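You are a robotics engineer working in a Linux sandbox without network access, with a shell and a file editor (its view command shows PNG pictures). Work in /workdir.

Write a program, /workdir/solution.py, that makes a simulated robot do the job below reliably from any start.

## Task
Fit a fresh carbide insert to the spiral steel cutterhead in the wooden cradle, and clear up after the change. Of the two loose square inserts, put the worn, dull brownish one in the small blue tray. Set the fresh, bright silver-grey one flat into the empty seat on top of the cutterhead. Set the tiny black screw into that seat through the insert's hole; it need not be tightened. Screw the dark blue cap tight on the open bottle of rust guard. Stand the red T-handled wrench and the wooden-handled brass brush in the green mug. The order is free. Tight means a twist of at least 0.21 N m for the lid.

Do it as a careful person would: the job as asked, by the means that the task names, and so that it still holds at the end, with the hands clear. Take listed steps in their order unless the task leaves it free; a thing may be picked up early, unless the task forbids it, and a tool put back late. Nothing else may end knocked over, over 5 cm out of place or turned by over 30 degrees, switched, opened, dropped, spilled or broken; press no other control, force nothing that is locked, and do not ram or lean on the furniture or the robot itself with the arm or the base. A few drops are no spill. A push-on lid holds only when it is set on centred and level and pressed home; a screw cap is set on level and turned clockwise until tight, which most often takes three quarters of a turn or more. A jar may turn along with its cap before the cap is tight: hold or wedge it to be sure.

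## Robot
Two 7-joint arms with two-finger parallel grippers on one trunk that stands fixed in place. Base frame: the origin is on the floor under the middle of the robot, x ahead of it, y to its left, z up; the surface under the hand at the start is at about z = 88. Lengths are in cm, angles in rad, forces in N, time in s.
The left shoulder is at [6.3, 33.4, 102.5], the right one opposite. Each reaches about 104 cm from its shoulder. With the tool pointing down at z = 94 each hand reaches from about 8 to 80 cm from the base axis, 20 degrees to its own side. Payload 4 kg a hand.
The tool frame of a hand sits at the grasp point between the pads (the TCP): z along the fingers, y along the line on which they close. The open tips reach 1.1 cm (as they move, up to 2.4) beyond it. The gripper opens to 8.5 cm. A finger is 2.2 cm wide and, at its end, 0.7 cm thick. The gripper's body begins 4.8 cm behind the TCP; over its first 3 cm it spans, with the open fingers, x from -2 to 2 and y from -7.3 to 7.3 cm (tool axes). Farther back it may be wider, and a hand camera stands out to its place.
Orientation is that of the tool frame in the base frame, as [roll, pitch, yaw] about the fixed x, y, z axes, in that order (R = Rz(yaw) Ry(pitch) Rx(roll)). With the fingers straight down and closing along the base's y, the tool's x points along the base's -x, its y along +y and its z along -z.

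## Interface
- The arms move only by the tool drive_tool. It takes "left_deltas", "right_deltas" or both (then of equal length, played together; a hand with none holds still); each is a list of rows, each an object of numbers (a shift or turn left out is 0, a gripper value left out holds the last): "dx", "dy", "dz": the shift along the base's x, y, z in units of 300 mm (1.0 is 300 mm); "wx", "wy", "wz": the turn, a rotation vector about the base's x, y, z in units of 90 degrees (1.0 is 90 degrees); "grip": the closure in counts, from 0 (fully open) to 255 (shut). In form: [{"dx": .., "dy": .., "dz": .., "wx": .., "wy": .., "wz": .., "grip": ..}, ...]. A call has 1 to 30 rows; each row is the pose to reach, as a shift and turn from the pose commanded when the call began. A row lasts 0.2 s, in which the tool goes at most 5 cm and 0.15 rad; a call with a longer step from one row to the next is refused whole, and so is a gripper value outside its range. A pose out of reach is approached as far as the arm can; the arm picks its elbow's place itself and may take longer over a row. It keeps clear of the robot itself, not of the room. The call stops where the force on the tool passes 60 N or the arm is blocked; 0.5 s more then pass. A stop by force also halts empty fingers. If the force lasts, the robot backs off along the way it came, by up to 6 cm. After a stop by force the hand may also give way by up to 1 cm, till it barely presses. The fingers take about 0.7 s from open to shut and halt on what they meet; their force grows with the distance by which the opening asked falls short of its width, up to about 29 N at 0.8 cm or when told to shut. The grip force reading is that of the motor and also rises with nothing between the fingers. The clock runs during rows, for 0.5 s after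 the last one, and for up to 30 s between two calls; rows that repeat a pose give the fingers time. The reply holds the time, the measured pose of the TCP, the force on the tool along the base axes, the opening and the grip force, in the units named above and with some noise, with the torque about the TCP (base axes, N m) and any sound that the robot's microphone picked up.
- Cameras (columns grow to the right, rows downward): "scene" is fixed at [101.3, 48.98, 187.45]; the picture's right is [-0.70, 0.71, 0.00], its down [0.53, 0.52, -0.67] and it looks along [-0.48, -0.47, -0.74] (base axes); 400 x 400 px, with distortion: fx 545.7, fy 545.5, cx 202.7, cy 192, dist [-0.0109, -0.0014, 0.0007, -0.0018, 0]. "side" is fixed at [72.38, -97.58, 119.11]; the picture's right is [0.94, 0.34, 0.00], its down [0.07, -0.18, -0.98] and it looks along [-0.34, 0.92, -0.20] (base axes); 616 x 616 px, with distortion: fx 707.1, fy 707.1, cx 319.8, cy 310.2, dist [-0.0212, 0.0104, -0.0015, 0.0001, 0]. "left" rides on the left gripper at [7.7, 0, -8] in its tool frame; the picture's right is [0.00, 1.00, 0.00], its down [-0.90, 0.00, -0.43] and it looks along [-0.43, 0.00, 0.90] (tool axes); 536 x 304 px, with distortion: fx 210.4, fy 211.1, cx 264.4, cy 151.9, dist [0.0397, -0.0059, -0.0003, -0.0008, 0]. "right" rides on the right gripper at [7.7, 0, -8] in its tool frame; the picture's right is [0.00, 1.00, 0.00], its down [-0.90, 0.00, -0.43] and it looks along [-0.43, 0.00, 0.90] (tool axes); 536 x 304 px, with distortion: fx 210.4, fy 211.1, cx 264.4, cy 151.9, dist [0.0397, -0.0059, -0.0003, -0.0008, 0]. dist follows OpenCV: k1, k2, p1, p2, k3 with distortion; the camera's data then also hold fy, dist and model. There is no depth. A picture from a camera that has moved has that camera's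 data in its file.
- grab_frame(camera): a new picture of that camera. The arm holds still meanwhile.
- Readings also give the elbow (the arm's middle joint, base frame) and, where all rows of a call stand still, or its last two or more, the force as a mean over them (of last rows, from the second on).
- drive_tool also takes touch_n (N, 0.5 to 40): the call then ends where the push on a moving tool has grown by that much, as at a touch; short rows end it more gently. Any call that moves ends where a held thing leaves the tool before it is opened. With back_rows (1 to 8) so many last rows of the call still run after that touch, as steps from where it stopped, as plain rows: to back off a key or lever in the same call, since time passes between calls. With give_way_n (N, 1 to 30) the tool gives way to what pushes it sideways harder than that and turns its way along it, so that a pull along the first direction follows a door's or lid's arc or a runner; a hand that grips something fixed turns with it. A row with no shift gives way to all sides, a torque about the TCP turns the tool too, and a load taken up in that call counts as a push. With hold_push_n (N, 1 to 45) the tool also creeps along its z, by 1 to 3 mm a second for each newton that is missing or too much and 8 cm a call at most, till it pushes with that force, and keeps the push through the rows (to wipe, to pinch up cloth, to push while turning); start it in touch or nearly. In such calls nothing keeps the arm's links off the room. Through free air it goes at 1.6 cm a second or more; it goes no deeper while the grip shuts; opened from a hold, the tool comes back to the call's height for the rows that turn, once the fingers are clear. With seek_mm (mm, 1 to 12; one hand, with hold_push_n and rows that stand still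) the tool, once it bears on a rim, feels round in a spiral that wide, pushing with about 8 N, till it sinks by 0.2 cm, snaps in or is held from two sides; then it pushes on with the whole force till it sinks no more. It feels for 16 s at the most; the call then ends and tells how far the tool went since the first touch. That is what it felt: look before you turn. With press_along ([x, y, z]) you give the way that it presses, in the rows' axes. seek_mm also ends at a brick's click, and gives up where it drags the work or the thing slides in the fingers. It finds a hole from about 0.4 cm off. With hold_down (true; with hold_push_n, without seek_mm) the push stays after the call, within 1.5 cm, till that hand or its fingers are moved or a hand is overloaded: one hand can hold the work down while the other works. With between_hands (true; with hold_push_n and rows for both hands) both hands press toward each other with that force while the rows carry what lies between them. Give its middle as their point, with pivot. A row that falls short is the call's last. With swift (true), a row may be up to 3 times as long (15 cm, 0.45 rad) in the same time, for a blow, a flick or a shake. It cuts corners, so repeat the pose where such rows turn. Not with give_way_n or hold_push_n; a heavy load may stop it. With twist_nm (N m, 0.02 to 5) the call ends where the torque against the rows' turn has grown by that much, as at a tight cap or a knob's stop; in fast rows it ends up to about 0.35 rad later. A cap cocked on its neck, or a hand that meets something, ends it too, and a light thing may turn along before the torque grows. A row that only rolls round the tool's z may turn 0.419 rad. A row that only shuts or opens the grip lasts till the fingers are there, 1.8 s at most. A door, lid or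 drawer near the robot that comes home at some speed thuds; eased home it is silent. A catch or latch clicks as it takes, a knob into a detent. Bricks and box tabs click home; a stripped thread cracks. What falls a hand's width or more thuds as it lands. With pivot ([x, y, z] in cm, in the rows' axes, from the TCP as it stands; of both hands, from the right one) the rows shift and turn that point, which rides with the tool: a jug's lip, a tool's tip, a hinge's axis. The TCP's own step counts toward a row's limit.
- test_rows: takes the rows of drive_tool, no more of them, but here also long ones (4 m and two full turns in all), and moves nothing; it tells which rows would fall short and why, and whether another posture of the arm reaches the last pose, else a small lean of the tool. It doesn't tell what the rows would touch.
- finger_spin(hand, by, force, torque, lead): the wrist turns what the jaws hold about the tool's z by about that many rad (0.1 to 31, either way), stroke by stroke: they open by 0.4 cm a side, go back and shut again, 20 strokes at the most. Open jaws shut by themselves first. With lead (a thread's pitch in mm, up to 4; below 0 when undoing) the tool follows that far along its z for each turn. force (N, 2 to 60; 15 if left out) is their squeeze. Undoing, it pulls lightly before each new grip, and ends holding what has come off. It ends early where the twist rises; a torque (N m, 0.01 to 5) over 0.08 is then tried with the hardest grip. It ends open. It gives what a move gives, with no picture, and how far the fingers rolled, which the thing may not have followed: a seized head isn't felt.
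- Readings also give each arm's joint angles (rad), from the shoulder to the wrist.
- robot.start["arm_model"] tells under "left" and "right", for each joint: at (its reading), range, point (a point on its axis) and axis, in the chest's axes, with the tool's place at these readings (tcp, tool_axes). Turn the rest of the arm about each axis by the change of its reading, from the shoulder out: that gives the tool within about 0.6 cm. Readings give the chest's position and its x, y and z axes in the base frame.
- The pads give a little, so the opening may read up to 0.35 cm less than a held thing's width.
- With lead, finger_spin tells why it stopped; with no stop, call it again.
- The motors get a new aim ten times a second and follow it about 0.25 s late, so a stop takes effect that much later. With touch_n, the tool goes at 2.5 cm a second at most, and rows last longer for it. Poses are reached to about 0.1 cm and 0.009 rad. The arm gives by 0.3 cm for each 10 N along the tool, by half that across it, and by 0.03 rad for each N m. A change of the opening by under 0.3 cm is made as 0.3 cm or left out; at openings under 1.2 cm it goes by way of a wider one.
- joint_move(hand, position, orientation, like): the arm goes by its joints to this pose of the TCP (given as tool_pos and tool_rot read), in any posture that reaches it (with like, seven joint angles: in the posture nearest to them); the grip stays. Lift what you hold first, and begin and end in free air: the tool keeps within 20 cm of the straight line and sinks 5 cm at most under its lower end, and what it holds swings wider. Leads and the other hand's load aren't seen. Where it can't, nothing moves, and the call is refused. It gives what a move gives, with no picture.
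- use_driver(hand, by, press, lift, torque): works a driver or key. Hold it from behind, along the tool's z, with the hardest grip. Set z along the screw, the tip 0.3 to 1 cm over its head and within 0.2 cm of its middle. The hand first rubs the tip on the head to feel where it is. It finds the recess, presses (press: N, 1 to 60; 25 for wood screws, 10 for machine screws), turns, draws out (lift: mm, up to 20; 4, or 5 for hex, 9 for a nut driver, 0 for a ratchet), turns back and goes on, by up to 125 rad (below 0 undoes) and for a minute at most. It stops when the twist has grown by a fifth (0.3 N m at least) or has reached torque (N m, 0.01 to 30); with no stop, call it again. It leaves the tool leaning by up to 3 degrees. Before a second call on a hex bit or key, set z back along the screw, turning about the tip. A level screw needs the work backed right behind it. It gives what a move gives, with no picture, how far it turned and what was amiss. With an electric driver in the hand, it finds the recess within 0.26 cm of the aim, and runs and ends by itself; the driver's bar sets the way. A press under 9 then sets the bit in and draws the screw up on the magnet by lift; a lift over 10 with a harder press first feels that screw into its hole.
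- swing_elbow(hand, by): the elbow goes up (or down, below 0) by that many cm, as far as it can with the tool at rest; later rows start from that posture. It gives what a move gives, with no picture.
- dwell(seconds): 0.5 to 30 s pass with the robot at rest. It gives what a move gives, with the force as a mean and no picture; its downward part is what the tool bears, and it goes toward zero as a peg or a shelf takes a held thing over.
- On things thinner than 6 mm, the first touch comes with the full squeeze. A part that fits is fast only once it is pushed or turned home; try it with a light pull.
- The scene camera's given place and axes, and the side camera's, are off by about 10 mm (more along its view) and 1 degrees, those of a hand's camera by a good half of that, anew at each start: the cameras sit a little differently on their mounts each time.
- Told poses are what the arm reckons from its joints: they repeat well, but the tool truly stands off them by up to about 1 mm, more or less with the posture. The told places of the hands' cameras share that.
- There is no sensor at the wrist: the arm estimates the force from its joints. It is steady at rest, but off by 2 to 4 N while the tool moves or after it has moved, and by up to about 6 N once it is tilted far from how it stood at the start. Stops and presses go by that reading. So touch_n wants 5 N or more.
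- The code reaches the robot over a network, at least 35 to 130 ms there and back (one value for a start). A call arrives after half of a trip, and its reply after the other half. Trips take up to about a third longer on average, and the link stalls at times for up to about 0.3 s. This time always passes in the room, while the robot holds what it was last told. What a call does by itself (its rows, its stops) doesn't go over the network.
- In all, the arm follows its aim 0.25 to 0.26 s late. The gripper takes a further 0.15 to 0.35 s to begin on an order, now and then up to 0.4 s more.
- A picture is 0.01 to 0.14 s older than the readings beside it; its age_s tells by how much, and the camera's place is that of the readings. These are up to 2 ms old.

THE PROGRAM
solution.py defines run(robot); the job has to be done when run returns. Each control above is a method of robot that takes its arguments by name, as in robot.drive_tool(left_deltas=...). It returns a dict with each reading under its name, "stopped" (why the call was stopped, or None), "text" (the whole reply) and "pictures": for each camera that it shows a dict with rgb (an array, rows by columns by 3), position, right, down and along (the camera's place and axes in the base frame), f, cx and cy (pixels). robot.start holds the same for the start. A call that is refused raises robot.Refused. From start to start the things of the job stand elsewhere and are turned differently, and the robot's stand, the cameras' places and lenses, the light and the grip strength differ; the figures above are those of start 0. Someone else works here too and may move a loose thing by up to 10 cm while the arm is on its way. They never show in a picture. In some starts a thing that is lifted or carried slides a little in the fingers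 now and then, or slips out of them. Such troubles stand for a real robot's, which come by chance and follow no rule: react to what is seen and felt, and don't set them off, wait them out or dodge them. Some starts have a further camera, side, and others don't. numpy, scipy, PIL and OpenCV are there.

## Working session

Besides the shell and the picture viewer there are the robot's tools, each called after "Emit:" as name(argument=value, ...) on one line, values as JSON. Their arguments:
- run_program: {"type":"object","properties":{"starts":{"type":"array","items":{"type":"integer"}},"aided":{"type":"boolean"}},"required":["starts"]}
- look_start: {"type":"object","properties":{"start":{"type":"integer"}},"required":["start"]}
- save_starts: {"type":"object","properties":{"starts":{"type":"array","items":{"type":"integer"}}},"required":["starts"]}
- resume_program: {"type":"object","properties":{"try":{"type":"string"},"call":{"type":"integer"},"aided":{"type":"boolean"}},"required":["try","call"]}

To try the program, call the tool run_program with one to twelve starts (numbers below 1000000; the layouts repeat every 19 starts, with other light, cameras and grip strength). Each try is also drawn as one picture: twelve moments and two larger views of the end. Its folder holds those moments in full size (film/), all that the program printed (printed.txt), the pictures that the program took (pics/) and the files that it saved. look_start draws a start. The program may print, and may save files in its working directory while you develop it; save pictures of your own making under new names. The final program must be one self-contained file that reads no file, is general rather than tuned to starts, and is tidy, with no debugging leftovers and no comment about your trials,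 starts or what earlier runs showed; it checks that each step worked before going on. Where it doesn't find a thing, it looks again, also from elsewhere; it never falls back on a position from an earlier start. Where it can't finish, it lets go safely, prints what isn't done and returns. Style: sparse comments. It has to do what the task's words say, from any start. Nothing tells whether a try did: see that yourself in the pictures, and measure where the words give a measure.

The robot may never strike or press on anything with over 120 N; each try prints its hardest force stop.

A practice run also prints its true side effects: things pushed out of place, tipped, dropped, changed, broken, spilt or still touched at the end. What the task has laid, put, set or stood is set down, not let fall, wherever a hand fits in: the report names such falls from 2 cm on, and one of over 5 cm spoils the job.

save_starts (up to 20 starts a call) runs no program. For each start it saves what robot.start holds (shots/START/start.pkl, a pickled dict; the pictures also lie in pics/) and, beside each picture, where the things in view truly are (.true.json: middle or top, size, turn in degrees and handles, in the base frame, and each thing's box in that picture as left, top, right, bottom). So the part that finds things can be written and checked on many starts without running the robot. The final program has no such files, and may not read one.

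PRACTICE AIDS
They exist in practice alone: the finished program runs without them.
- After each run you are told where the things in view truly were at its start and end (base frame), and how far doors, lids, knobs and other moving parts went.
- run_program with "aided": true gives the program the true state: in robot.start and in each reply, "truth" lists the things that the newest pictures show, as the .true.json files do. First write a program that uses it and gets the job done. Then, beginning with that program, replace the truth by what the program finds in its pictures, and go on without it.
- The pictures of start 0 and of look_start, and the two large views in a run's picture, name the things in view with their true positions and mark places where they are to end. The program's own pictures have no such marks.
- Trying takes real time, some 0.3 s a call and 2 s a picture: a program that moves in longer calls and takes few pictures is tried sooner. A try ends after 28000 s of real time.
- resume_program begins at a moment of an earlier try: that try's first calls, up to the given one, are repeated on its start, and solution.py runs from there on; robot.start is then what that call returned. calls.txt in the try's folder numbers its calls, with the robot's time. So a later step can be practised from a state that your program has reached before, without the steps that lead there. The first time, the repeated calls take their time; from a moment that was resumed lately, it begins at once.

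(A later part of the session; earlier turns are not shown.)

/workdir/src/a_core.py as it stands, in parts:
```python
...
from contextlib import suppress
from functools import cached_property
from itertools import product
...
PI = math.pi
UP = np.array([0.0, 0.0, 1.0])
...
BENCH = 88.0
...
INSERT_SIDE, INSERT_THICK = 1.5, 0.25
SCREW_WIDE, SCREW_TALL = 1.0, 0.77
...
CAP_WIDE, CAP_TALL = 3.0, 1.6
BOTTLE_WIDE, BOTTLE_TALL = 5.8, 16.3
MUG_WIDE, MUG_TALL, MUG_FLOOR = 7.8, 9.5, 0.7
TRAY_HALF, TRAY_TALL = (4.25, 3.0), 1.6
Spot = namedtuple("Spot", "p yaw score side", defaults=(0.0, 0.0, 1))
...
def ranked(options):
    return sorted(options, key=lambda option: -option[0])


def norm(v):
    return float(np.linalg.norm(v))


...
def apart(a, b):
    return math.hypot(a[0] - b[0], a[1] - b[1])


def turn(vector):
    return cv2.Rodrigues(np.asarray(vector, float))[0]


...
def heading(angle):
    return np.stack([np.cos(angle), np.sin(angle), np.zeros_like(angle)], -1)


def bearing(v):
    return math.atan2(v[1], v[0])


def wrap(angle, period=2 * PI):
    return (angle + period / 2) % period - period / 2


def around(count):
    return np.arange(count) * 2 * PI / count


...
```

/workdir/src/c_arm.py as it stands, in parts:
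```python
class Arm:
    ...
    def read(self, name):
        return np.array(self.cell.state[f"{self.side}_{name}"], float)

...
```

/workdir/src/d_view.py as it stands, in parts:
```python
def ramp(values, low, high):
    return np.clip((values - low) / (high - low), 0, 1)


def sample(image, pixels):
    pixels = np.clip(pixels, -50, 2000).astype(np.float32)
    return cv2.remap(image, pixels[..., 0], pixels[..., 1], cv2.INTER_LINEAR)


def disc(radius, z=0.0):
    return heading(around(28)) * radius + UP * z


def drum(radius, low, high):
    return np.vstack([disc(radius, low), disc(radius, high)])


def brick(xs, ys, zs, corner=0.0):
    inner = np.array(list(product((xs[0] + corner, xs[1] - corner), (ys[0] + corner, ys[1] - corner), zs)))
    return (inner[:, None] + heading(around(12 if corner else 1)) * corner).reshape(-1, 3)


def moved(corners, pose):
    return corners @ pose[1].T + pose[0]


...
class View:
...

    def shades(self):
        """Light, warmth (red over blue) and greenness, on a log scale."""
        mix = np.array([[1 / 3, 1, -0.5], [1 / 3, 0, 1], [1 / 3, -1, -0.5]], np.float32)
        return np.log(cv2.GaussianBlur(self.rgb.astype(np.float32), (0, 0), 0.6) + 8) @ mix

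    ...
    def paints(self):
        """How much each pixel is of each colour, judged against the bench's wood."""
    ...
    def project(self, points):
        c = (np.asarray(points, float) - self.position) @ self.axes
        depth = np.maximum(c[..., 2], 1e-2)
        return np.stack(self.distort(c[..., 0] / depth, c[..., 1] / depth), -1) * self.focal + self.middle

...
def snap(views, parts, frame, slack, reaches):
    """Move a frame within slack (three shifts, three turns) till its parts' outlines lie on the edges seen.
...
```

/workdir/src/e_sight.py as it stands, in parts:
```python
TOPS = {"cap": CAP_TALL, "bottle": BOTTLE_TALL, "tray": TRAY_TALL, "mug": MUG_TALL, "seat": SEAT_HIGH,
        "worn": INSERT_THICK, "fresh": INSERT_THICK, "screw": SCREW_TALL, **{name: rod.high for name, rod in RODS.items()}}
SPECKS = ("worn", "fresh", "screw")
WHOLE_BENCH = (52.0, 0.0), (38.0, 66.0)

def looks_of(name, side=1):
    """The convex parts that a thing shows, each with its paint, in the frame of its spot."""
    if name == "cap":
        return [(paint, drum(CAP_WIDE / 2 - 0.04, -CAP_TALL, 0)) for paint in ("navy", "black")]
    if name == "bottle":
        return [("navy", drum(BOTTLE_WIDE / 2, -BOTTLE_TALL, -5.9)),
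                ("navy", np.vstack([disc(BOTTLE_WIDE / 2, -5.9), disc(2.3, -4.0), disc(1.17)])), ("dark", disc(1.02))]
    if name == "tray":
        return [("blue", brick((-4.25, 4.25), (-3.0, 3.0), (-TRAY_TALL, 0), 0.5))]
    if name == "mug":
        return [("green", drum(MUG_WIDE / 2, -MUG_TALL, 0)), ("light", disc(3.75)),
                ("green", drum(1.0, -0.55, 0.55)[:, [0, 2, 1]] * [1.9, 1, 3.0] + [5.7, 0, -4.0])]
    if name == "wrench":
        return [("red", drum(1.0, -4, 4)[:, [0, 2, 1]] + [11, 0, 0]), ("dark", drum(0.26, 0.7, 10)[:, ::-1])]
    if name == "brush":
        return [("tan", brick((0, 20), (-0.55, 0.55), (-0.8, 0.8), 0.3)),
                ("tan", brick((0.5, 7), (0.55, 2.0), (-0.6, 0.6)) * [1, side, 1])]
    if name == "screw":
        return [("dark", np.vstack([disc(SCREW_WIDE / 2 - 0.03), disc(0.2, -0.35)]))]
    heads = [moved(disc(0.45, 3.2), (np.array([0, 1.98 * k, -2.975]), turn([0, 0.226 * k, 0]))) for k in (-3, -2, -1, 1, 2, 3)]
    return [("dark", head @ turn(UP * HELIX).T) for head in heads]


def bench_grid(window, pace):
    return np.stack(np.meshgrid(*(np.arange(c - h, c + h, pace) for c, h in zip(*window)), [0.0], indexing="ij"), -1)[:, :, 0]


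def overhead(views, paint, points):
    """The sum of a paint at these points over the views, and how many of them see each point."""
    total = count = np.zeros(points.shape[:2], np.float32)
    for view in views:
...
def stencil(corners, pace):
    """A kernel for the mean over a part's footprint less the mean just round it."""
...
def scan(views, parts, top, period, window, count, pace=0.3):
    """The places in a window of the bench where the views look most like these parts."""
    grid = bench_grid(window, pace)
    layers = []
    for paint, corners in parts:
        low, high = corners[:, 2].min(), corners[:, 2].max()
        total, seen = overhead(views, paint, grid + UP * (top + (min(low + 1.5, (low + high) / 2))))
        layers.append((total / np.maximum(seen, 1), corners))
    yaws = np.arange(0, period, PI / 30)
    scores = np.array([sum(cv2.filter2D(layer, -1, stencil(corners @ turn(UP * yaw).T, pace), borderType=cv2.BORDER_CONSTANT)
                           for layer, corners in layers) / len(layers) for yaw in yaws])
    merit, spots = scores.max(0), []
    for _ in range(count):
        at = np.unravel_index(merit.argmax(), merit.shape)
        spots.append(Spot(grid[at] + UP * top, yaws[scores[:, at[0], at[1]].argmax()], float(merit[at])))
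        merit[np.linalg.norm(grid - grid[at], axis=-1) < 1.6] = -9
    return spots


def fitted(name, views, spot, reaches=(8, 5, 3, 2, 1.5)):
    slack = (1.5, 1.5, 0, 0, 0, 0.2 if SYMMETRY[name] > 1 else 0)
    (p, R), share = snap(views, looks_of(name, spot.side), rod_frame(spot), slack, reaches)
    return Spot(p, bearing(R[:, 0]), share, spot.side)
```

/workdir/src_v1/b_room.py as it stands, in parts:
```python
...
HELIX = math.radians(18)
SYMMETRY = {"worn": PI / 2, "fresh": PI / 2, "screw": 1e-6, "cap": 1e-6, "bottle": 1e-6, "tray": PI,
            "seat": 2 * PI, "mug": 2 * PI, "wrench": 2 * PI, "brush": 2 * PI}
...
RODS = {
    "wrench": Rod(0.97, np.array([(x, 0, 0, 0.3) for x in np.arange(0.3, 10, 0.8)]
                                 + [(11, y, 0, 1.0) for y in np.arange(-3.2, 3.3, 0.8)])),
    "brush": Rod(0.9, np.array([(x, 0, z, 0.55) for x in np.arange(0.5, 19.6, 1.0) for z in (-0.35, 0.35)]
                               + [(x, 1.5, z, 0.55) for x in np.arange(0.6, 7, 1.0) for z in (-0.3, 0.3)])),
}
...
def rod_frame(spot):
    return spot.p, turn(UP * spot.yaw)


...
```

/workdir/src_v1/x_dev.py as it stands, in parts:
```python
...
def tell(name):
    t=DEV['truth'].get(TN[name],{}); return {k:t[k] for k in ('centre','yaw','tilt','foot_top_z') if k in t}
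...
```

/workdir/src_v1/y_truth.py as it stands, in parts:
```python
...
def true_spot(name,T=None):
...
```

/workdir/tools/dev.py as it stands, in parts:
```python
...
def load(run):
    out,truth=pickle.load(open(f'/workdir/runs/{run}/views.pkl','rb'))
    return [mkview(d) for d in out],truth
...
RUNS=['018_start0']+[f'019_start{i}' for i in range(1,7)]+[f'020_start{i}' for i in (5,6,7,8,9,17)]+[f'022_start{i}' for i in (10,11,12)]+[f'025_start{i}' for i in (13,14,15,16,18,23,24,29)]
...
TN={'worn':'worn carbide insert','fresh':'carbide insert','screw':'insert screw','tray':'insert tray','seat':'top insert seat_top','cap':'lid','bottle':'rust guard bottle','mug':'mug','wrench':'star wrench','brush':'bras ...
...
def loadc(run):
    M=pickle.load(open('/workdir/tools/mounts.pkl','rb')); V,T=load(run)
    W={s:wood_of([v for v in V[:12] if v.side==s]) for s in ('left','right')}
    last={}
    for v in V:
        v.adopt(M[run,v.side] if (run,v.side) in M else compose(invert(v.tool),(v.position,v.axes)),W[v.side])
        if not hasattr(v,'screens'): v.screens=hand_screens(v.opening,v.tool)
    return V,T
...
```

```bash
cd /workdir && python - <<'EOF'
s=open('src/d_view.py').read()
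s=s.replace('''    def shades(self):''','''    def without(self, bodies):
        """The same view with these convex bodies screened off too."""
        view = copy(self)
        view.paints, view.screens = self.paints, self.screens + bodies
        vars(view).pop("free", None)
        return view

    def shades(self):''')
open('src/d_view.py','w').write(s)
s=open('src/a_core.py').read()
s=s.replace("from functools","from copy import copy\nfrom functools")
open('src/a_core.py','w').write(s)
s=open('src/e_sight.py').read()
a=s.index('def looks_of'); b=s.index('def bench_grid')
s=s[:a]+'''def looks_of(name, side=1):
    """Convex parts of a thing in its spot's frame, each with its paint: (those to scan for, those to fit)."""
    if name == "cap":
        parts = [(paint, drum(CAP_WIDE / 2 - 0.04, -CAP_TALL, 0)) for paint in ("navy", "black")]
        return parts, parts
    if name == "bottle":
        body, shoulder = drum(BOTTLE_WIDE / 2, -BOTTLE_TALL, -5.9), disc(BOTTLE_WIDE / 2, -5.9)
        return ([("navy", body), ("navy", disc(BOTTLE_WIDE / 2, -10.0))],
                [("navy", body), ("navy", np.vstack([shoulder, disc(2.3, -4.0), disc(1.17)])), ("dark", disc(1.02))])
    if name == "tray":
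        parts = [("blue", brick((-4.1, 4.1), (-2.85, 2.85), (0.2 - TRAY_TALL, 0), 0.4))]
        return parts, parts
    if name == "mug":
        wall = ("green", drum(MUG_WIDE / 2 - 0.05, 0.2 - MUG_TALL, 0))
        return [wall], [wall, ("light", disc(3.75))]
    if name == "wrench":
        parts = [("red", drum(1.0, -4, 4)[:, [0, 2, 1]] + [11, 0, 0]), ("dark", drum(0.26, 0.7, 10)[:, ::-1])]
        return parts, parts
    if name == "brush":
        stick, bristles = brick((0, 20), (-0.55, 0.55), (-0.8, 0.8), 0.3), brick((0.5, 7), (0.55, 2.0), (-0.6, 0.6)) * [1, side, 1]
        return [("tan", stick), ("edgy", bristles), ("tan", bristles)], [("tan", stick), ("tan", bristles)]
    if name == "screw":
        return [], [("dark", np.vstack([disc(SCREW_WIDE / 2 - 0.03), disc(0.2, -0.35)]))]
    helix = turn(UP * HELIX).T
    heads = [("dark", moved(disc(0.45, 3.2), (np.array([0, 1.98 * k, -2.975]), turn([0, 0.226 * k, 0]))) @ helix)
             for k in (-3, -2, -1, 1, 2, 3)]
    return [("steel", brick((-3, 3), (-7.3, 7.3), (-3.0, -2.0)) @ helix)] + heads[:5], heads


'''+s[b:]
s=s.replace('''    scores = np.array([sum(cv2.filter2D(layer, -1, stencil(corners @ turn(UP * yaw).T, pace), borderType=cv2.BORDER_CONSTANT)
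                           for layer, corners in layers) / len(layers) for yaw in yaws])
''','''    scores = np.array([np.prod([
        np.maximum(cv2.filter2D(layer, -1, stencil(corners @ turn(UP * yaw).T, pace), borderType=cv2.BORDER_CONSTANT), 0.02)
        for layer, corners in layers], axis=0) for yaw in yaws]) ** (1 / len(layers))
''')
a=s.index('def fitted')
s=s[:a]+'''def fitted(name, views, spot):
    """The spot with its outline laid on the views' edges, scored by how much of it is there."""
    reaches = (3, 2, 1.5) if name in ("seat", "screw") else (8, 5, 3, 2, 1.5)
    slack = (1.5, 1.5, 0, 0, 0, 0.2 if name in ("tray", "seat", *RODS) else 0)
    (p, R), share = snap(views, looks_of(name, spot.side)[1], rod_frame(spot), slack, reaches)
    return Spot(p, bearing(R[:, 0]), share, spot.side)


def handle_yaw(views, mug):
    """Where the mug's handle stands out; the spot's own yaw if the views do not tell."""
    views = [view.without([drum(MUG_WIDE / 2 + 0.2, -MUG_TALL, 0) + mug.p]) for view in views]
    yaws, arc = mug.yaw + around(60), np.linspace(-1.2, 1.2, 11)
    points = mug.p + heading(yaws)[:, None] * (4.6 + 2.5 * np.cos(arc))[:, None] + UP * (2.4 * np.sin(arc) - 4.0)[:, None]
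    total, seen = overhead(views, "green", points)
    merit = gaussian_filter1d(total.sum(1) / (seen.sum(1) + 3), 1.0, mode="wrap")
    return yaws[merit.argmax()] if merit.max() > 0.25 else mug.yaw


def examine(views, p):
    """Tell what tiny thing lies near p: (name, spot), or None."""
    radii, angles = np.array([0.1, 0.4, 0.62, 0.88, 1.35]), around(24)
    for top in (INSERT_THICK, SCREW_TALL):
        centres = bench_grid((p[:2], (0.65, 0.65)), 0.05).reshape(-1, 1, 1, 3) + UP * (p[2] - INSERT_THICK + top)
        points = (centres + radii[:, None, None] * heading(angles)).reshape(len(centres), -1, 3)
        tones, weights = [], []
        for view in views:
            pixels = view.project(points)
            free, wood, tone = (sample(image, pixels).reshape(len(centres), len(radii), len(angles), -1)
                                for image in (view.free, view.paints["wood"], view.paints["tone"]))
            bare = (free * wood)[:, -1]
            ground = (tone[:, -1] * bare).sum((0, 1)) / (bare.sum() + 1e-6)
            tones.append((tone - ground) * free)
            weights.append(ramp(bare.mean(), 0.5, 0.8) * ramp(free[:, :3].mean(), 0.7, 0.95) / norm(view.position - p))
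        if sum(weights) < 0.005:
            return None
        tones, weights = np.array(tones), np.array(weights) / sum(weights)
        rings = tones.mean(3)
        dark, cool = np.tensordot(weights, rings, 1).transpose(2, 0, 1)
        if top == SCREW_TALL:
            at = (dark[:, 0] + dark[:, 1] - dark[:, 2]).argmax()
            contrast = dark[at, :2].mean() - 2 * dark[at, 3]
            return ("screw", Spot(centres[at, 0, 0], 0.0, contrast)) if contrast > 0.45 else None
        if (dark[:, :2].mean(1) - dark[:, 3]).max() < 0.6:
            face = np.linalg.norm((rings[:, :, 2] - rings[:, :, 3]) * [1, 2], axis=-1)
            merit = dark[:, 1] - (dark[:, 0] + dark[:, 2]) / 2 + weights @ face
            at = merit.argmax()
            corners = np.einsum("v,vac,vc,a->", weights, tones[:, at, 3], rings[:, at, 2] * [1, 4], np.exp(4j * angles))
            name = "fresh" if cool[at, 2] > 0.12 else "worn"
            examine.dbg = (merit[at], dark[at], cool[at], weights @ face[:, at])
            return name, Spot(centres[at, 0, 0], np.angle(corners) / 4 + PI / 4, merit[at])
'''
open('src/e_sight.py','w').write(s)
EOF
cat > tools/d1.py <<'EOF'
from dev import *
names=sys.argv[1].split(',')
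for n in names:
  A=[];B=[]
  for r in RUNS:
    if r[:3]=='020' and r[-1] in '56' and len(r)==10: continue
    V,T=loadc(r); S=V[:12]
    t=time.time(); tr=true_spot(n,V[11].truth); out=[]
    per=PI if n=='seat' else SYMMETRY[n] if n!='mug' else 1e-6
    for side in (-1,1) if n=='brush' else (1,):
        for s in scan(S,looks_of(n,side)[0],BENCH+TOPS[n],per,WHOLE_BENCH,4):
            f=fitted(n,S,s._replace(side=side))
            out.append((s.score*f.score,s,f))
    out=ranked(out); _,s,f=out[0]
    if n=='mug': f=f._replace(yaw=handle_yaw(S,f)); per=2*PI
    A.append((s.score,f.score,apart(f.p,tr.p),abs(np.degrees(wrap(f.yaw-tr.yaw,per))),time.time()-t))
    if A[-1][2]>0.45 or A[-1][3]>8: print('  ',r,n,np.round(A[-1],2))
    o=[x for x in out if apart(x[2].p,tr.p)>2 or x[2].side!=tr.side]
    if o: B.append((o[0][1].score,o[0][2].score,o[0][0]/out[0][0]))
  A=np.array(A);B=np.array(B or [[0,0,0]]); print(n,'min',A.min(0),'med',np.median(A,0),'max',A.max(0),'false max',B.max(0))
EOF
cd tools && (python d1.py cap,bottle,tray,mug > o1.txt & python d1.py wrench,brush,seat > o2.txt; wait; cat o1.txt o2.txt)
```

```text
cap min [0.466 0.686 0.024 0.    0.506] med [0.565 0.807 0.099 0.    0.519] max [0.636 0.949 0.169 0.    0.673] false max [0.518 0.418 0.285]
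   020_start8 bottle [0.44 0.44 0.59 0.   0.79]
   020_start9 bottle [0.29 0.49 0.47 0.   0.79]
   025_start13 bottle [0.34 0.48 0.61 0.   0.8 ]
   025_start16 bottle [0.32 0.14 5.93 0.   0.81]
bottle min [0.285 0.141 0.006 0.    0.761] med [0.346 0.462 0.105 0.    0.799] max [0.442 0.683 5.933 0.    0.851] false max [0.34  0.269 1.   ]
tray min [0.558 0.821 0.014 0.025 0.521] med [0.672 0.982 0.055 0.195 0.549] max [0.72  1.    0.185 0.595 0.572] false max [0 0 0]
mug min [0.304 0.421 0.072 0.    0.56 ] med [0.366 0.492 0.19  2.    0.576] max [0.435 0.581 0.306 5.    0.599] false max [0.335 0.173 0.29 ]
   025_start13 wrench [0.48 0.83 0.5  1.94 1.12]
   025_start24 wrench [0.37 0.72 0.8  2.11 1.12]
wrench min [0.372 0.638 0.012 0.133 1.086] med [0.456 0.805 0.251 0.562 1.122] max [0.544 0.871 0.795 2.11  1.321] false max [0.316 0.604 0.541]
brush min [0.275 0.602 0.047 0.004 2.696] med [0.323 0.7   0.136 0.06  2.753] max [0.369 0.788 0.288 0.367 2.945] false max [0.357 0.662 0.879]
   025_start13 seat [ 0.22  0.61 36.81 18.49  1.76]
seat min [0.211 0.613 0.014 0.009 1.68 ] med [0.319 0.968 0.05  0.125 1.756] max [ 0.488  1.    36.806 18.493  1.788] false max [0.227 0.783 1.   ]
```

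```bash
cd /workdir/tools && cat > d2.py <<'EOF'
from dev import *
import collections
ST=collections.defaultdict(list)
SQ=[('edgy',disc(0.8))]
def test(r,S,truth,window,count,tag,names):
    t=time.time(); tr={n:true_spot(n,truth) for n in SPECKS}
    C=scan(S,SQ,BENCH+INSERT_THICK,1e-6,window,count); got=set()
    for k,c in enumerate(C):
        examine.dbg=None
        e=examine(S,c.p); near=[n for n in tr if apart(tr[n].p,c.p)<1]
        if near:
            n=near[0]
            if e and e[0]==n:
                got.add(n); ST[tag,n].append((k,c.score,e[1].score,apart(e[1].p,tr[n].p),abs(np.degrees(wrap(e[1].yaw-tr[n].yaw,SYMMETRY[n]))),*(np.r_[examine.dbg[1],examine.dbg[2][2]] if n!='screw' else [])))
            elif n in names: print('wrong',r,tag,S[0].index,n,e,examine.dbg)
        elif e: ST[tag,'false '+e[0]].append((k,c.score,e[1].score,0,0,*(np.r_[examine.dbg[1],examine.dbg[2][2]] if e[0]!='screw' else []))); 
        if e and not near and e[1].score>0.15: print('false',r,tag,S[0].index,e[0],e[1].p,round(c.score,2),round(e[1].score,2),examine.dbg)
    for n in names:
        if n not in got: print('missed',r,tag,S[0].index,n)
    return time.time()-t
for r in RUNS:
    V,T=loadc(r)
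    t=test(r,V[:12],V[11].truth,WHOLE_BENCH,25,'survey',SPECKS)
    for v in V:
        n=v.tag[6:]
        if v.tag[:5]=='sight' and n in SPECKS and TN[n] in v.seen: test(r,[v],v.truth,(true_spot(n,v.truth).p[:2]+[.13,.07],(10,10)),6,'close',[n])
print(t)
for k in sorted(ST):
    a=np.array(ST[k]); print(k,len(a)); print('   min',a.min(0)); print('   med',np.median(a,0)); print('   max',a.max(0))
EOF
python d2.py 2>&1 | cut -c1-230 | tail -90
```

```text
false 025_start18 close 21 worn [ 50.28 -23.48  88.25] 0.42 0.25 (np.float64(0.25286585336175127), array([0.136, 0.127, 0.073, 0.133, 0.038], dtype=float32), array([-0.004,  0.024,  0.031, -0.08 , -0.113], dtype=float32), np.float
false 025_start18 close 21 worn [ 50.18 -27.48  88.25] 0.29 0.33 (np.float64(0.33225138412410804), array([0.384, 0.521, 0.433, 0.271, 0.18 ], dtype=float32), array([-0.262, -0.292, -0.225, -0.151, -0.115], dtype=float32), np.float
false 025_start18 close 22 worn [ 50.33 -23.48  88.25] 0.44 0.24 (np.float64(0.24360906731586954), array([0.171, 0.156, 0.124, 0.169, 0.067], dtype=float32), array([ 0.006,  0.029,  0.037, -0.078, -0.133], dtype=float32), np.float
wrong 025_start18 close 22 worn ('screw', Spot(p=array([ 47.38, -24.58,  88.77]), yaw=0.0, score=np.float32(0.52622354), side=1)) None
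false 025_start18 close 22 worn [ 56.03 -22.53  88.25] 0.35 0.46 (np.float64(0.46441208383274424), array([-0.011,  0.089,  0.224,  0.098,  0.064], dtype=float32), array([-0.357, -0.41 , -0.422, -0.19 , -0.156], dtype=float32), np.
false 025_start18 close 22 worn [ 49.98 -27.48  88.25] 0.31 0.37 (np.float64(0.37056812299594677), array([0.486, 0.645, 0.501, 0.335, 0.225], dtype=float32), array([-0.282, -0.306, -0.229, -0.158, -0.124], dtype=float32), np.float
missed 025_start18 close 22 worn
false 025_start18 close 28 fresh [ 36.98 -11.28  88.25] 0.35 0.59 (np.float64(0.5899921586679799), array([0.916, 0.925, 0.968, 0.739, 0.419], dtype=float32), array([0.782, 0.806, 0.746, 0.464, 0.362], dtype=float32), np.float64(0.
false 025_start18 close 36 worn [34.33 28.12 88.25] 0.4 0.17 (np.float64(0.16724500101673945), array([-0.248, -0.048, -0.058, -0.024, -0.006], dtype=float32), array([0.176, 0.122, 0.092, 0.066, 0.043], dtype=float32), np.float64(0
false 025_start18 close 36 worn [29.48 19.92 88.25] 0.39 0.22 (np.float64(0.22241741055024514), array([-0.031,  0.121,  0.054, -0.057, -0.05 ], dtype=float32), array([-0.015,  0.064,  0.075,  0.064,  0.054], dtype=float32), np.flo
false 025_start23 survey 0 worn [56.15 33.4  88.25] 0.44 0.16 (np.float64(0.15884151947617398), array([ 0.46 ,  0.348,  0.179,  0.052, -0.011], dtype=float32), array([0.081, 0.073, 0.071, 0.057, 0.025], dtype=float32), np.float64(
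false 025_start23 survey 0 worn [71.25 -1.55 88.25] 0.41 0.17 (np.float64(0.17160907272099893), array([0.394, 0.373, 0.257, 0.133, 0.035], dtype=float32), array([0.026, 0.015, 0.021, 0.022, 0.009], dtype=float32), np.float64(0.124
false 025_start23 survey 0 worn [59.9  33.3  88.25] 0.4 0.23 (np.float64(0.22978891407714513), array([ 0.479,  0.374,  0.149, -0.008, -0.02 ], dtype=float32), array([0.136, 0.108, 0.097, 0.066, 0.011], dtype=float32), np.float64(0
false 025_start23 survey 0 worn [55.   58.15 88.25] 0.37 0.36 (np.float64(0.3614501332468345), array([0.578, 0.54 , 0.42 , 0.273, 0.24 ], dtype=float32), array([-0.672, -0.558, -0.395, -0.252, -0.221], dtype=float32), np.float64(0
false 025_start23 close 21 fresh [28.53  5.82 88.25] 0.42 0.54 (np.float64(0.5354780184540119), array([0.289, 0.438, 0.493, 0.363, 0.202], dtype=float32), array([0.917, 0.864, 0.733, 0.498, 0.356], dtype=float32), np.float64(0.488
false 025_start23 close 29 worn [ 45.63 -16.53  88.25] 0.49 0.52 (np.float64(0.5155404968097932), array([0.806, 0.762, 0.68 , 0.45 , 0.21 ], dtype=float32), array([-0.584, -0.567, -0.471, -0.251, -0.166], dtype=float32), np.float6
false 025_start23 close 30 worn [ 45.63 -16.53  88.25] 0.45 0.4 (np.float64(0.3996568535351451), array([0.853, 0.913, 0.724, 0.551, 0.403], dtype=float32), array([-0.567, -0.552, -0.33 , -0.223, -0.195], dtype=float32), np.float64
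wrong 025_start24 survey 0 screw ('worn', Spot(p=array([ 34.2 , -30.85,  88.25]), yaw=np.float64(1.1259608469791205), score=np.float64(0.20387003831463604), side=1)) (np.float64(0.20387003831463604), array([0.365, 0.363, 0.283, 0.
false 025_start24 survey 0 worn [26.6  65.1  88.25] 0.45 0.25 (np.float64(0.25108448987431553), array([0.426, 0.418, 0.329, 0.193, 0.095], dtype=float32), array([-0.285, -0.275, -0.215, -0.135, -0.088], dtype=float32), np.float64(
false 025_start24 survey 0 worn [ 46.35 -66.05  88.25] 0.42 0.45 (np.float64(0.4495364863373865), array([0.973, 0.967, 0.776, 0.523, 0.285], dtype=float32), array([-0.431, -0.409, -0.27 , -0.143, -0.074], dtype=float32), np.float6
false 025_start24 survey 0 worn [61.15 18.35 88.25] 0.39 0.2 (np.float64(0.19777658567170395), array([ 0.441,  0.348,  0.187,  0.025, -0.071], dtype=float32), array([0.104, 0.098, 0.102, 0.097, 0.066], dtype=float32), np.float64(0
false 025_start24 survey 0 worn [ 45.25 -66.05  88.25] 0.39 0.5 (np.float64(0.5027739673819613), array([0.937, 0.965, 0.831, 0.546, 0.352], dtype=float32), array([-0.482, -0.466, -0.344, -0.189, -0.105], dtype=float32), np.float64
false 025_start24 survey 0 fresh [65.   18.35 88.25] 0.37 0.22 (np.float64(0.21910973707169865), array([ 0.449,  0.332,  0.098, -0.043, -0.035], dtype=float32), array([0.157, 0.138, 0.135, 0.1  , 0.024], dtype=float32), np.float64
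false 025_start24 survey 0 worn [ 44.   -66.3   88.25] 0.36 0.45 (np.float64(0.44738011630150176), array([0.877, 0.92 , 0.831, 0.602, 0.365], dtype=float32), array([-0.453, -0.461, -0.379, -0.226, -0.105], dtype=float32), np.float
false 025_start24 survey 0 worn [ 70.9  -27.2   88.25] 0.36 0.16 (np.float64(0.15729895288048562), array([ 0.523,  0.39 ,  0.22 ,  0.082, -0.011], dtype=float32), array([0.026, 0.005, 0.006, 0.011, 0.004], dtype=float32), np.float
missed 025_start24 survey 0 screw
false 025_start24 close 21 fresh [ 46.23 -17.38  88.25] 0.49 0.71 (np.float64(0.7101832564456244), array([0.958, 0.858, 0.562, 0.396, 0.256], dtype=float32), array([0.866, 1.002, 0.874, 0.579, 0.394], dtype=float32), np.float64(0.
false 025_start24 close 21 fresh [ 41.28 -17.78  88.25] 0.45 0.78 (np.float64(0.7771037776492986), array([0.813, 0.826, 0.521, 0.404, 0.254], dtype=float32), array([0.789, 0.934, 0.828, 0.525, 0.358], dtype=float32), np.float64(0.
false 025_start24 close 22 fresh [ 41.23 -17.83  88.25] 0.49 0.81 (np.float64(0.8138026105263296), array([0.788, 0.795, 0.493, 0.381, 0.231], dtype=float32), array([0.795, 0.964, 0.854, 0.529, 0.371], dtype=float32), np.float64(0.
false 025_start24 close 27 worn [61.58 -7.48 88.25] 0.52 0.35 (np.float64(0.3492358146323534), array([0.478, 0.626, 0.532, 0.356, 0.333], dtype=float32), array([-0.359, -0.385, -0.344, -0.272, -0.227], dtype=float32), np.float64(0
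false 025_start24 close 27 worn [ 49.33 -12.33  88.25] 0.45 0.29 (np.float64(0.28767442144283417), array([ 0.061,  0.159,  0.101, -0.048, -0.087], dtype=float32), array([-0.007, -0.101, -0.109, -0.036, -0.004], dtype=float32), np.
false 025_start24 close 27 worn [60.83 -7.48 88.25] 0.41 0.51 (np.float64(0.5111674340990562), array([0.626, 0.649, 0.468, 0.253, 0.121], dtype=float32), array([-0.569, -0.558, -0.375, -0.201, -0.156], dtype=float32), np.float64(0
false 025_start24 close 28 worn [61.58 -7.48 88.25] 0.49 0.24 (np.float64(0.2440989738565033), array([0.504, 0.639, 0.668, 0.503, 0.251], dtype=float32), array([-0.44 , -0.368, -0.389, -0.341, -0.172], dtype=float32), np.float64(0
false 025_start24 close 36 fresh [ 34.83 -38.08  88.25] 0.33 0.28 (np.float64(0.2802982799345921), array([1.057, 1.111, 0.97 , 0.811, 0.626], dtype=float32), array([0.397, 0.362, 0.303, 0.258, 0.219], dtype=float32), np.float64(0.
false 025_start24 close 36 worn [ 36.33 -37.78  88.25] 0.15 0.15 (np.float64(0.15390561558899002), array([0.058, 0.105, 0.152, 0.292, 0.318], dtype=float32), array([0.005, 0.002, 0.018, 0.05 , 0.099], dtype=float32), np.float64(0.
false 025_start29 survey 0 worn [59.3  -8.75 88.25] 0.48 0.16 (np.float64(0.15725175065692615), array([0.262, 0.287, 0.217, 0.108, 0.032], dtype=float32), array([0.02 , 0.016, 0.018, 0.018, 0.001], dtype=float32), np.float64(0.109
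false 025_start29 survey 0 worn [56.35 28.45 88.25] 0.44 0.15 (np.float64(0.15229815918978587), array([ 0.467,  0.34 ,  0.172,  0.042, -0.019], dtype=float32), array([0.089, 0.079, 0.076, 0.065, 0.039], dtype=float32), np.float64(
false 025_start29 survey 0 fresh [17.15 46.3  88.25] 0.43 0.21 (np.float64(0.2130420594740899), array([0.559, 0.569, 0.459, 0.314, 0.244], dtype=float32), array([0.24 , 0.19 , 0.15 , 0.125, 0.094], dtype=float32), np.float64(0.152
false 025_start29 survey 0 worn [60.1  28.35 88.25] 0.42 0.21 (np.float64(0.2120183551308493), array([ 0.485,  0.358,  0.131, -0.015, -0.028], dtype=float32), array([0.138, 0.117, 0.107, 0.073, 0.017], dtype=float32), np.float64(0
false 025_start29 survey 0 worn [ 30.   -64.75  88.25] 0.41 0.21 (np.float64(0.20844226081159933), array([-0.043,  0.123,  0.138,  0.089,  0.067], dtype=float32), array([-0.228, -0.295, -0.269, -0.207, -0.147], dtype=float32), np.
false 025_start29 survey 0 fresh [ 17.15 -46.35  88.25] 0.38 0.2 (np.float64(0.20199307915991432), array([0.581, 0.592, 0.503, 0.358, 0.279], dtype=float32), array([0.233, 0.181, 0.138, 0.116, 0.098], dtype=float32), np.float64(0.
1.8202853202819824
('close', 'false fresh') 43
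   min [0.    0.189 0.119 0.    0.    0.163 0.222 0.145 0.103 0.101 0.179]
   med [3.    0.423 0.593 0.    0.    0.639 0.665 0.56  0.435 0.256 0.745]
   max [5.    0.549 0.863 0.    0.    1.168 1.163 1.076 0.925 0.666 0.895]
('close', 'false screw') 2
   min [2.    0.393 0.5   0.    0.   ]
   med [2.    0.445 0.595 0.    0.   ]
   max [2.    0.496 0.69  0.    0.   ]
('close', 'false worn') 91
   min [ 0.     0.066  0.029  0.     0.    -0.248 -0.048 -0.058 -0.057 -0.087 -0.471]
   med [ 4.     0.335  0.253  0.     0.     0.136  0.266  0.245  0.196  0.106 -0.051]
   max [5.    0.529 0.579 0.    0.    1.063 1.068 0.985 0.843 0.648 0.103]
('close', 'fresh') 57
   min [ 0.     0.379  0.373  0.028  0.016  0.048  0.036 -0.547 -0.124 -0.036  0.211]
   med [ 1.     0.447  0.586  0.042  0.35   0.131  0.219 -0.146  0.027 -0.007  0.27 ]
   max [4.    0.576 0.959 0.184 1.993 0.335 0.398 0.248 0.303 0.082 0.385]
('close', 'screw') 64
   min [0.    0.497 0.656 0.028 0.   ]
   med [0.    0.608 0.98  0.082 0.   ]
   max [1.    0.704 1.482 0.281 0.   ]
('close', 'worn') 49
   min [ 0.     0.323  0.376  0.028  0.045  0.015  0.294 -0.224 -0.008 -0.089  0.002]
   med [ 1.     0.413  0.531  0.082  1.331  0.1    0.519  0.205  0.148 -0.036  0.055]
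   max [5.    0.513 0.742 0.436 5.74  0.292 0.664 0.529 0.255 0.038 0.119]
('survey', 'false fresh') 10
   min [ 5.     0.365  0.189  0.     0.    -0.003  0.094  0.098 -0.045 -0.042  0.133]
   med [19.     0.378  0.227  0.     0.     0.549  0.569  0.469  0.309  0.24   0.142]
   max [22.     0.462  0.265  0.     0.     0.623  0.668  0.545  0.368  0.289  0.174]
('survey', 'false screw') 5
   min [5.    0.39  0.452 0.    0.   ]
   med [11.     0.404  0.461  0.     0.   ]
   max [16.     0.437  0.492  0.     0.   ]
('survey', 'false worn') 176
   min [ 1.     0.335  0.07   0.     0.    -0.337 -0.243 -0.211 -0.087 -0.104 -0.395]
   med [13.     0.393  0.196  0.     0.     0.397  0.347  0.218  0.099  0.024  0.011]
   max [24.     0.508  0.503  0.     0.     1.013  1.04   0.908  0.662  0.366  0.119]
('survey', 'fresh') 24
   min [ 5.     0.385  0.151  0.     0.006  0.085 -0.05  -0.303 -0.152 -0.008  0.177]
   med [ 9.5    0.415  0.264  0.071  0.369  0.154  0.078 -0.123 -0.052  0.017  0.209]
   max [16.     0.444  0.386  0.269  1.243  0.222  0.146 -0.008  0.004  0.066  0.317]
('survey', 'screw') 19
   min [0.    0.55  0.574 0.    0.   ]
   med [0.    0.595 0.671 0.05  0.   ]
   max [0.    0.633 0.801 0.158 0.   ]
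('survey', 'worn') 24
   min [ 1.     0.382  0.188  0.05   0.     0.11   0.271  0.087  0.035 -0.03   0.009]
   med [ 4.5    0.453  0.259  0.112  1.305  0.204  0.32   0.174  0.068 -0.014  0.023]
   max [14.     0.524  0.38   0.316  3.815  0.291  0.384  0.24   0.106  0.054  0.075]
```

```bash
cd /workdir && python - <<'EOF'
s=open('src/e_sight.py').read()
a=s.index('def examine')
s=s[:a]+'''def examine(views, p):
    """Tell what tiny thing lies near p from the shades on rings round its middle: (name, spot)."""
    radii, angles = np.array([0.1, 0.4, 0.62, 0.88, 1.35]), around(24)
    options = []
    for top in (INSERT_THICK, SCREW_TALL):
        centres = bench_grid((p[:2], (0.66, 0.66)), 0.06).reshape(-1, 3) + UP * (p[2] - INSERT_THICK + top)
        points = centres[:, None] + (radii[:, None, None] * heading(angles)).reshape(-1, 3)
        tones, clutter, weights = [], [], []
        for view in views:
            if not sample(view.free, view.project(centres.mean(0, keepdims=True)[None])):
                continue
            pixels = view.project(points)
            free, tone = (sample(image, pixels).reshape(len(centres), len(radii), len(angles), -1)
                          for image in (view.free, view.paints["tone"]))
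            outer, clear = tone[:, -1], free[:, -1] > 0.99
            steps = np.linalg.norm((outer - np.roll(outer, 1, 1)) * clear * np.roll(clear, 1, 1) * [1, 2], axis=-1)
            ground = (outer * clear).sum(1) / (clear.sum(1) + 1e-6)
            tones.append((tone - ground[:, None, None]) * (free > 0.99))
            clutter.append(steps.mean(1) + 0.5 * ramp(np.linalg.norm((ground - [0.2, 0]) * [0.3, 1], axis=-1), 0.2, 0.5))
            weights.append(ramp(free.mean((1, 2, 3)), 0.6, 0.95) / (np.median(clutter[-1]) + 0.02) ** 2)
        if not tones:
            return None, Spot(p)
        tones, weights = np.array(tones), np.array(weights)
        weights /= weights.sum(0) + 1.0
        rings, clutter = tones.mean(3), (weights * clutter).sum(0)
        dark, cool = np.einsum("vn,vnrc->cnr", weights, rings)
        if top == SCREW_TALL:
            merit = dark[:, 0] + dark[:, 1] - dark[:, 2]
            at = merit.argmax()
            options.append((centres[at], 0.0, np.r_[dark[at, :4], cool[at, :4], clutter[at], 0, 0]))
        else:
            face = (weights * np.linalg.norm((rings[:, :, 2] - rings[:, :, 3]) * [1, 2], axis=-1)).sum(0)
            merit = dark[:, 1] - (dark[:, 0] + dark[:, 2]) / 2 + face
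            at = merit.argmax()
            corners = np.einsum("v,vac,vc,a->", weights[:, at], tones[:, at, 3], unit_rows(rings[:, at, 2] * [1, 2]) * [1, 2], np.exp(4j * angles)) / 24
            options.append((centres[at], np.angle(corners) / 4 + PI / 4, np.r_[dark[at, :4], cool[at, :4], clutter[at], face[at], abs(corners)]))
    return options


def unit_rows(a):
    return a / (np.linalg.norm(a, axis=-1, keepdims=True) + 1e-6)
'''
open('src/e_sight.py','w').write(s)
EOF
cd tools && cat > d2.py <<'EOF'
from dev import *
OUT=[]
SQ=[('edgy',disc(0.8))]
def test(r,S,truth,window,count,tag):
    tr={n:true_spot(n,truth) for n in SPECKS}
    C=scan(S,SQ,BENCH+INSERT_THICK,1e-6,window,count)
    for k,c in enumerate(C):
        e=examine(S,c.p); near=[n for n in tr if apart(tr[n].p,c.p)<1.1]
        if e[0] is None: continue
        n=near[0] if near else 'false'; j=int(n=='screw')
        OUT.append(dict(r=r,tag=tag,i=S[0].index,n=n,k=k,c=c.score,I=e[0][2],S=e[1][2],p=c.p,err=apart(e[j][0],tr[n].p) if near else 0,yaw=abs(np.degrees(wrap(e[0][1]-tr[n].yaw,PI/2))) if near and not j else 0))
for r in RUNS[int(sys.argv[1])::2]:
    V,T=loadc(r)
    test(r,V[:12],V[11].truth,WHOLE_BENCH,30,'survey')
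    for v in V:
        n=v.tag[6:]
        if v.tag[:5]=='sight' and n in SPECKS and TN[n] in v.seen: test(r,[v],v.truth,(true_spot(n,v.truth).p[:2]+[.13,.07],(10,10)),8,'close')
pickle.dump(OUT,open(f'feat{sys.argv[1]}.pkl','wb'))
EOF
cat > d3.py <<'EOF'
from dev import *
O=pickle.load(open('feat0.pkl','rb'))+pickle.load(open('feat1.pkl','rb'))
np.set_printoptions(precision=2)
for tag in ('survey','close'):
    for n in ('worn','fresh','screw','false'):
        L=[o for o in O if o['tag']==tag and o['n']==n]
        for key in ('I','S'):
            if (key=='S')!=(n=='screw') and n!='false': continue
            a=np.array([np.r_[o[key],o['k'],o['err'],o['yaw']] for o in L]); print(tag,n,key,len(a))
            for q in (0,50,100) if n!='false' else (5,50,95): print('   ',np.percentile(a,q,axis=0))
EOF
time (python d2.py 0 & python d2.py 1; wait); python d3.py
```

```text
survey worn I 24
    [ 0.12  0.27  0.04  0.02  0.   -0.02  0.01  0.01  0.01  0.08  0.01  1.    0.02  0.01]
    [0.22 0.32 0.17 0.08 0.03 0.   0.03 0.02 0.02 0.13 0.02 4.5  0.1  1.16]
    [ 0.28  0.4   0.25  0.12  0.06  0.04  0.09  0.04  0.04  0.16  0.03 14.    0.3   3.15]
survey fresh I 24
    [ 0.07 -0.07 -0.28 -0.14  0.11  0.18  0.19  0.1   0.02  0.17  0.02  5.    0.02  0.02]
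    [ 0.14  0.07 -0.1  -0.05  0.14  0.2   0.22  0.12  0.02  0.21  0.04  9.5   0.08  0.33]
    [ 0.25  0.14  0.02  0.01  0.2   0.3   0.32  0.2   0.05  0.3   0.08 16.    0.27  3.41]
survey screw S 23
    [ 0.86  0.38  0.11  0.03  0.1   0.04  0.02 -0.01  0.02  0.    0.    0.    0.04  0.  ]
    [1.01 0.48 0.13 0.05 0.15 0.06 0.03 0.   0.03 0.   0.   0.   0.08 0.  ]
    [1.29 0.62 0.16 0.06 0.22 0.1  0.04 0.02 0.05 0.   0.   1.   0.14 0.  ]
survey false I 648
    [-0.3  -0.13 -0.1  -0.03 -0.3  -0.3  -0.23 -0.11  0.05  0.04  0.    2.    0.    0.  ]
    [ 0.21  0.26  0.18  0.06  0.01  0.    0.    0.    0.1   0.14  0.02 16.    0.    0.  ]
    [ 1.5   1.41  1.05  0.55  0.15  0.11  0.09  0.05  0.31  0.54  0.06 28.    0.    0.  ]
survey false S 648
    [ 0.1   0.04  0.01  0.   -0.31 -0.25 -0.17 -0.09  0.04  0.    0.    2.    0.    0.  ]
    [ 0.39  0.25  0.12  0.05  0.    0.01  0.01  0.    0.1   0.    0.   16.    0.    0.  ]
    [ 1.29  1.12  0.84  0.48  0.13  0.09  0.07  0.04  0.28  0.    0.   28.    0.    0.  ]
close worn I 70
    [-0.29 -0.14 -0.4  -0.12 -0.51 -0.56 -0.56 -0.31  0.02  0.06  0.    0.    0.04  0.01]
    [ 0.15  0.52  0.16  0.15  0.02 -0.02  0.04  0.01  0.04  0.18  0.04  1.    0.13  1.25]
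    [ 0.32  0.71  0.57  0.3   0.17  0.16  0.14  0.05  0.52  0.63  0.25  7.    1.13 42.14]
close fresh I 63
    [-0.32  0.01 -0.54 -0.12 -0.   -0.    0.01  0.    0.01  0.05  0.01  0.    0.03  0.01]
    [ 0.13  0.23 -0.09  0.04  0.05  0.22  0.27  0.12  0.03  0.36  0.1   1.    0.04  0.43]
    [ 0.31  0.39  0.28  0.33  0.27  0.34  0.39  0.19  0.09  0.61  0.23  7.    1.47 44.15]
close screw S 66
    [ 0.97  0.1   0.07  0.   -0.19 -0.05 -0.02 -0.02  0.01  0.    0.    0.    0.01  0.  ]
    [ 1.45  0.73  0.16  0.06  0.27  0.12  0.02 -0.    0.03  0.    0.    0.    0.09  0.  ]
    [2.11 1.18 0.26 0.17 0.34 0.21 0.08 0.03 0.05 0.   0.   1.   1.   0.  ]
close false I 883
    [-0.36 -0.18 -0.14 -0.05 -0.27 -0.24 -0.18 -0.06  0.03  0.04  0.    0.    0.    0.  ]
    [0.17 0.24 0.18 0.07 0.08 0.04 0.03 0.01 0.2  0.19 0.03 4.   0.   0.  ]
    [0.67 0.65 0.47 0.2  0.39 0.39 0.31 0.1  0.49 0.48 0.09 7.   0.   0.  ]
close false S 883
    [ 0.06  0.02 -0.01 -0.02 -0.32 -0.16 -0.09 -0.05  0.03  0.    0.    0.    0.    0.  ]
    [0.4  0.25 0.12 0.06 0.04 0.02 0.01 0.   0.18 0.   0.   4.   0.   0.  ]
    [1.03 0.67 0.38 0.21 0.38 0.3  0.17 0.09 0.48 0.   0.   7.   0.   0.  ]
real	0m22.046s
user	0m42.307s
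sys	0m0.757s
```

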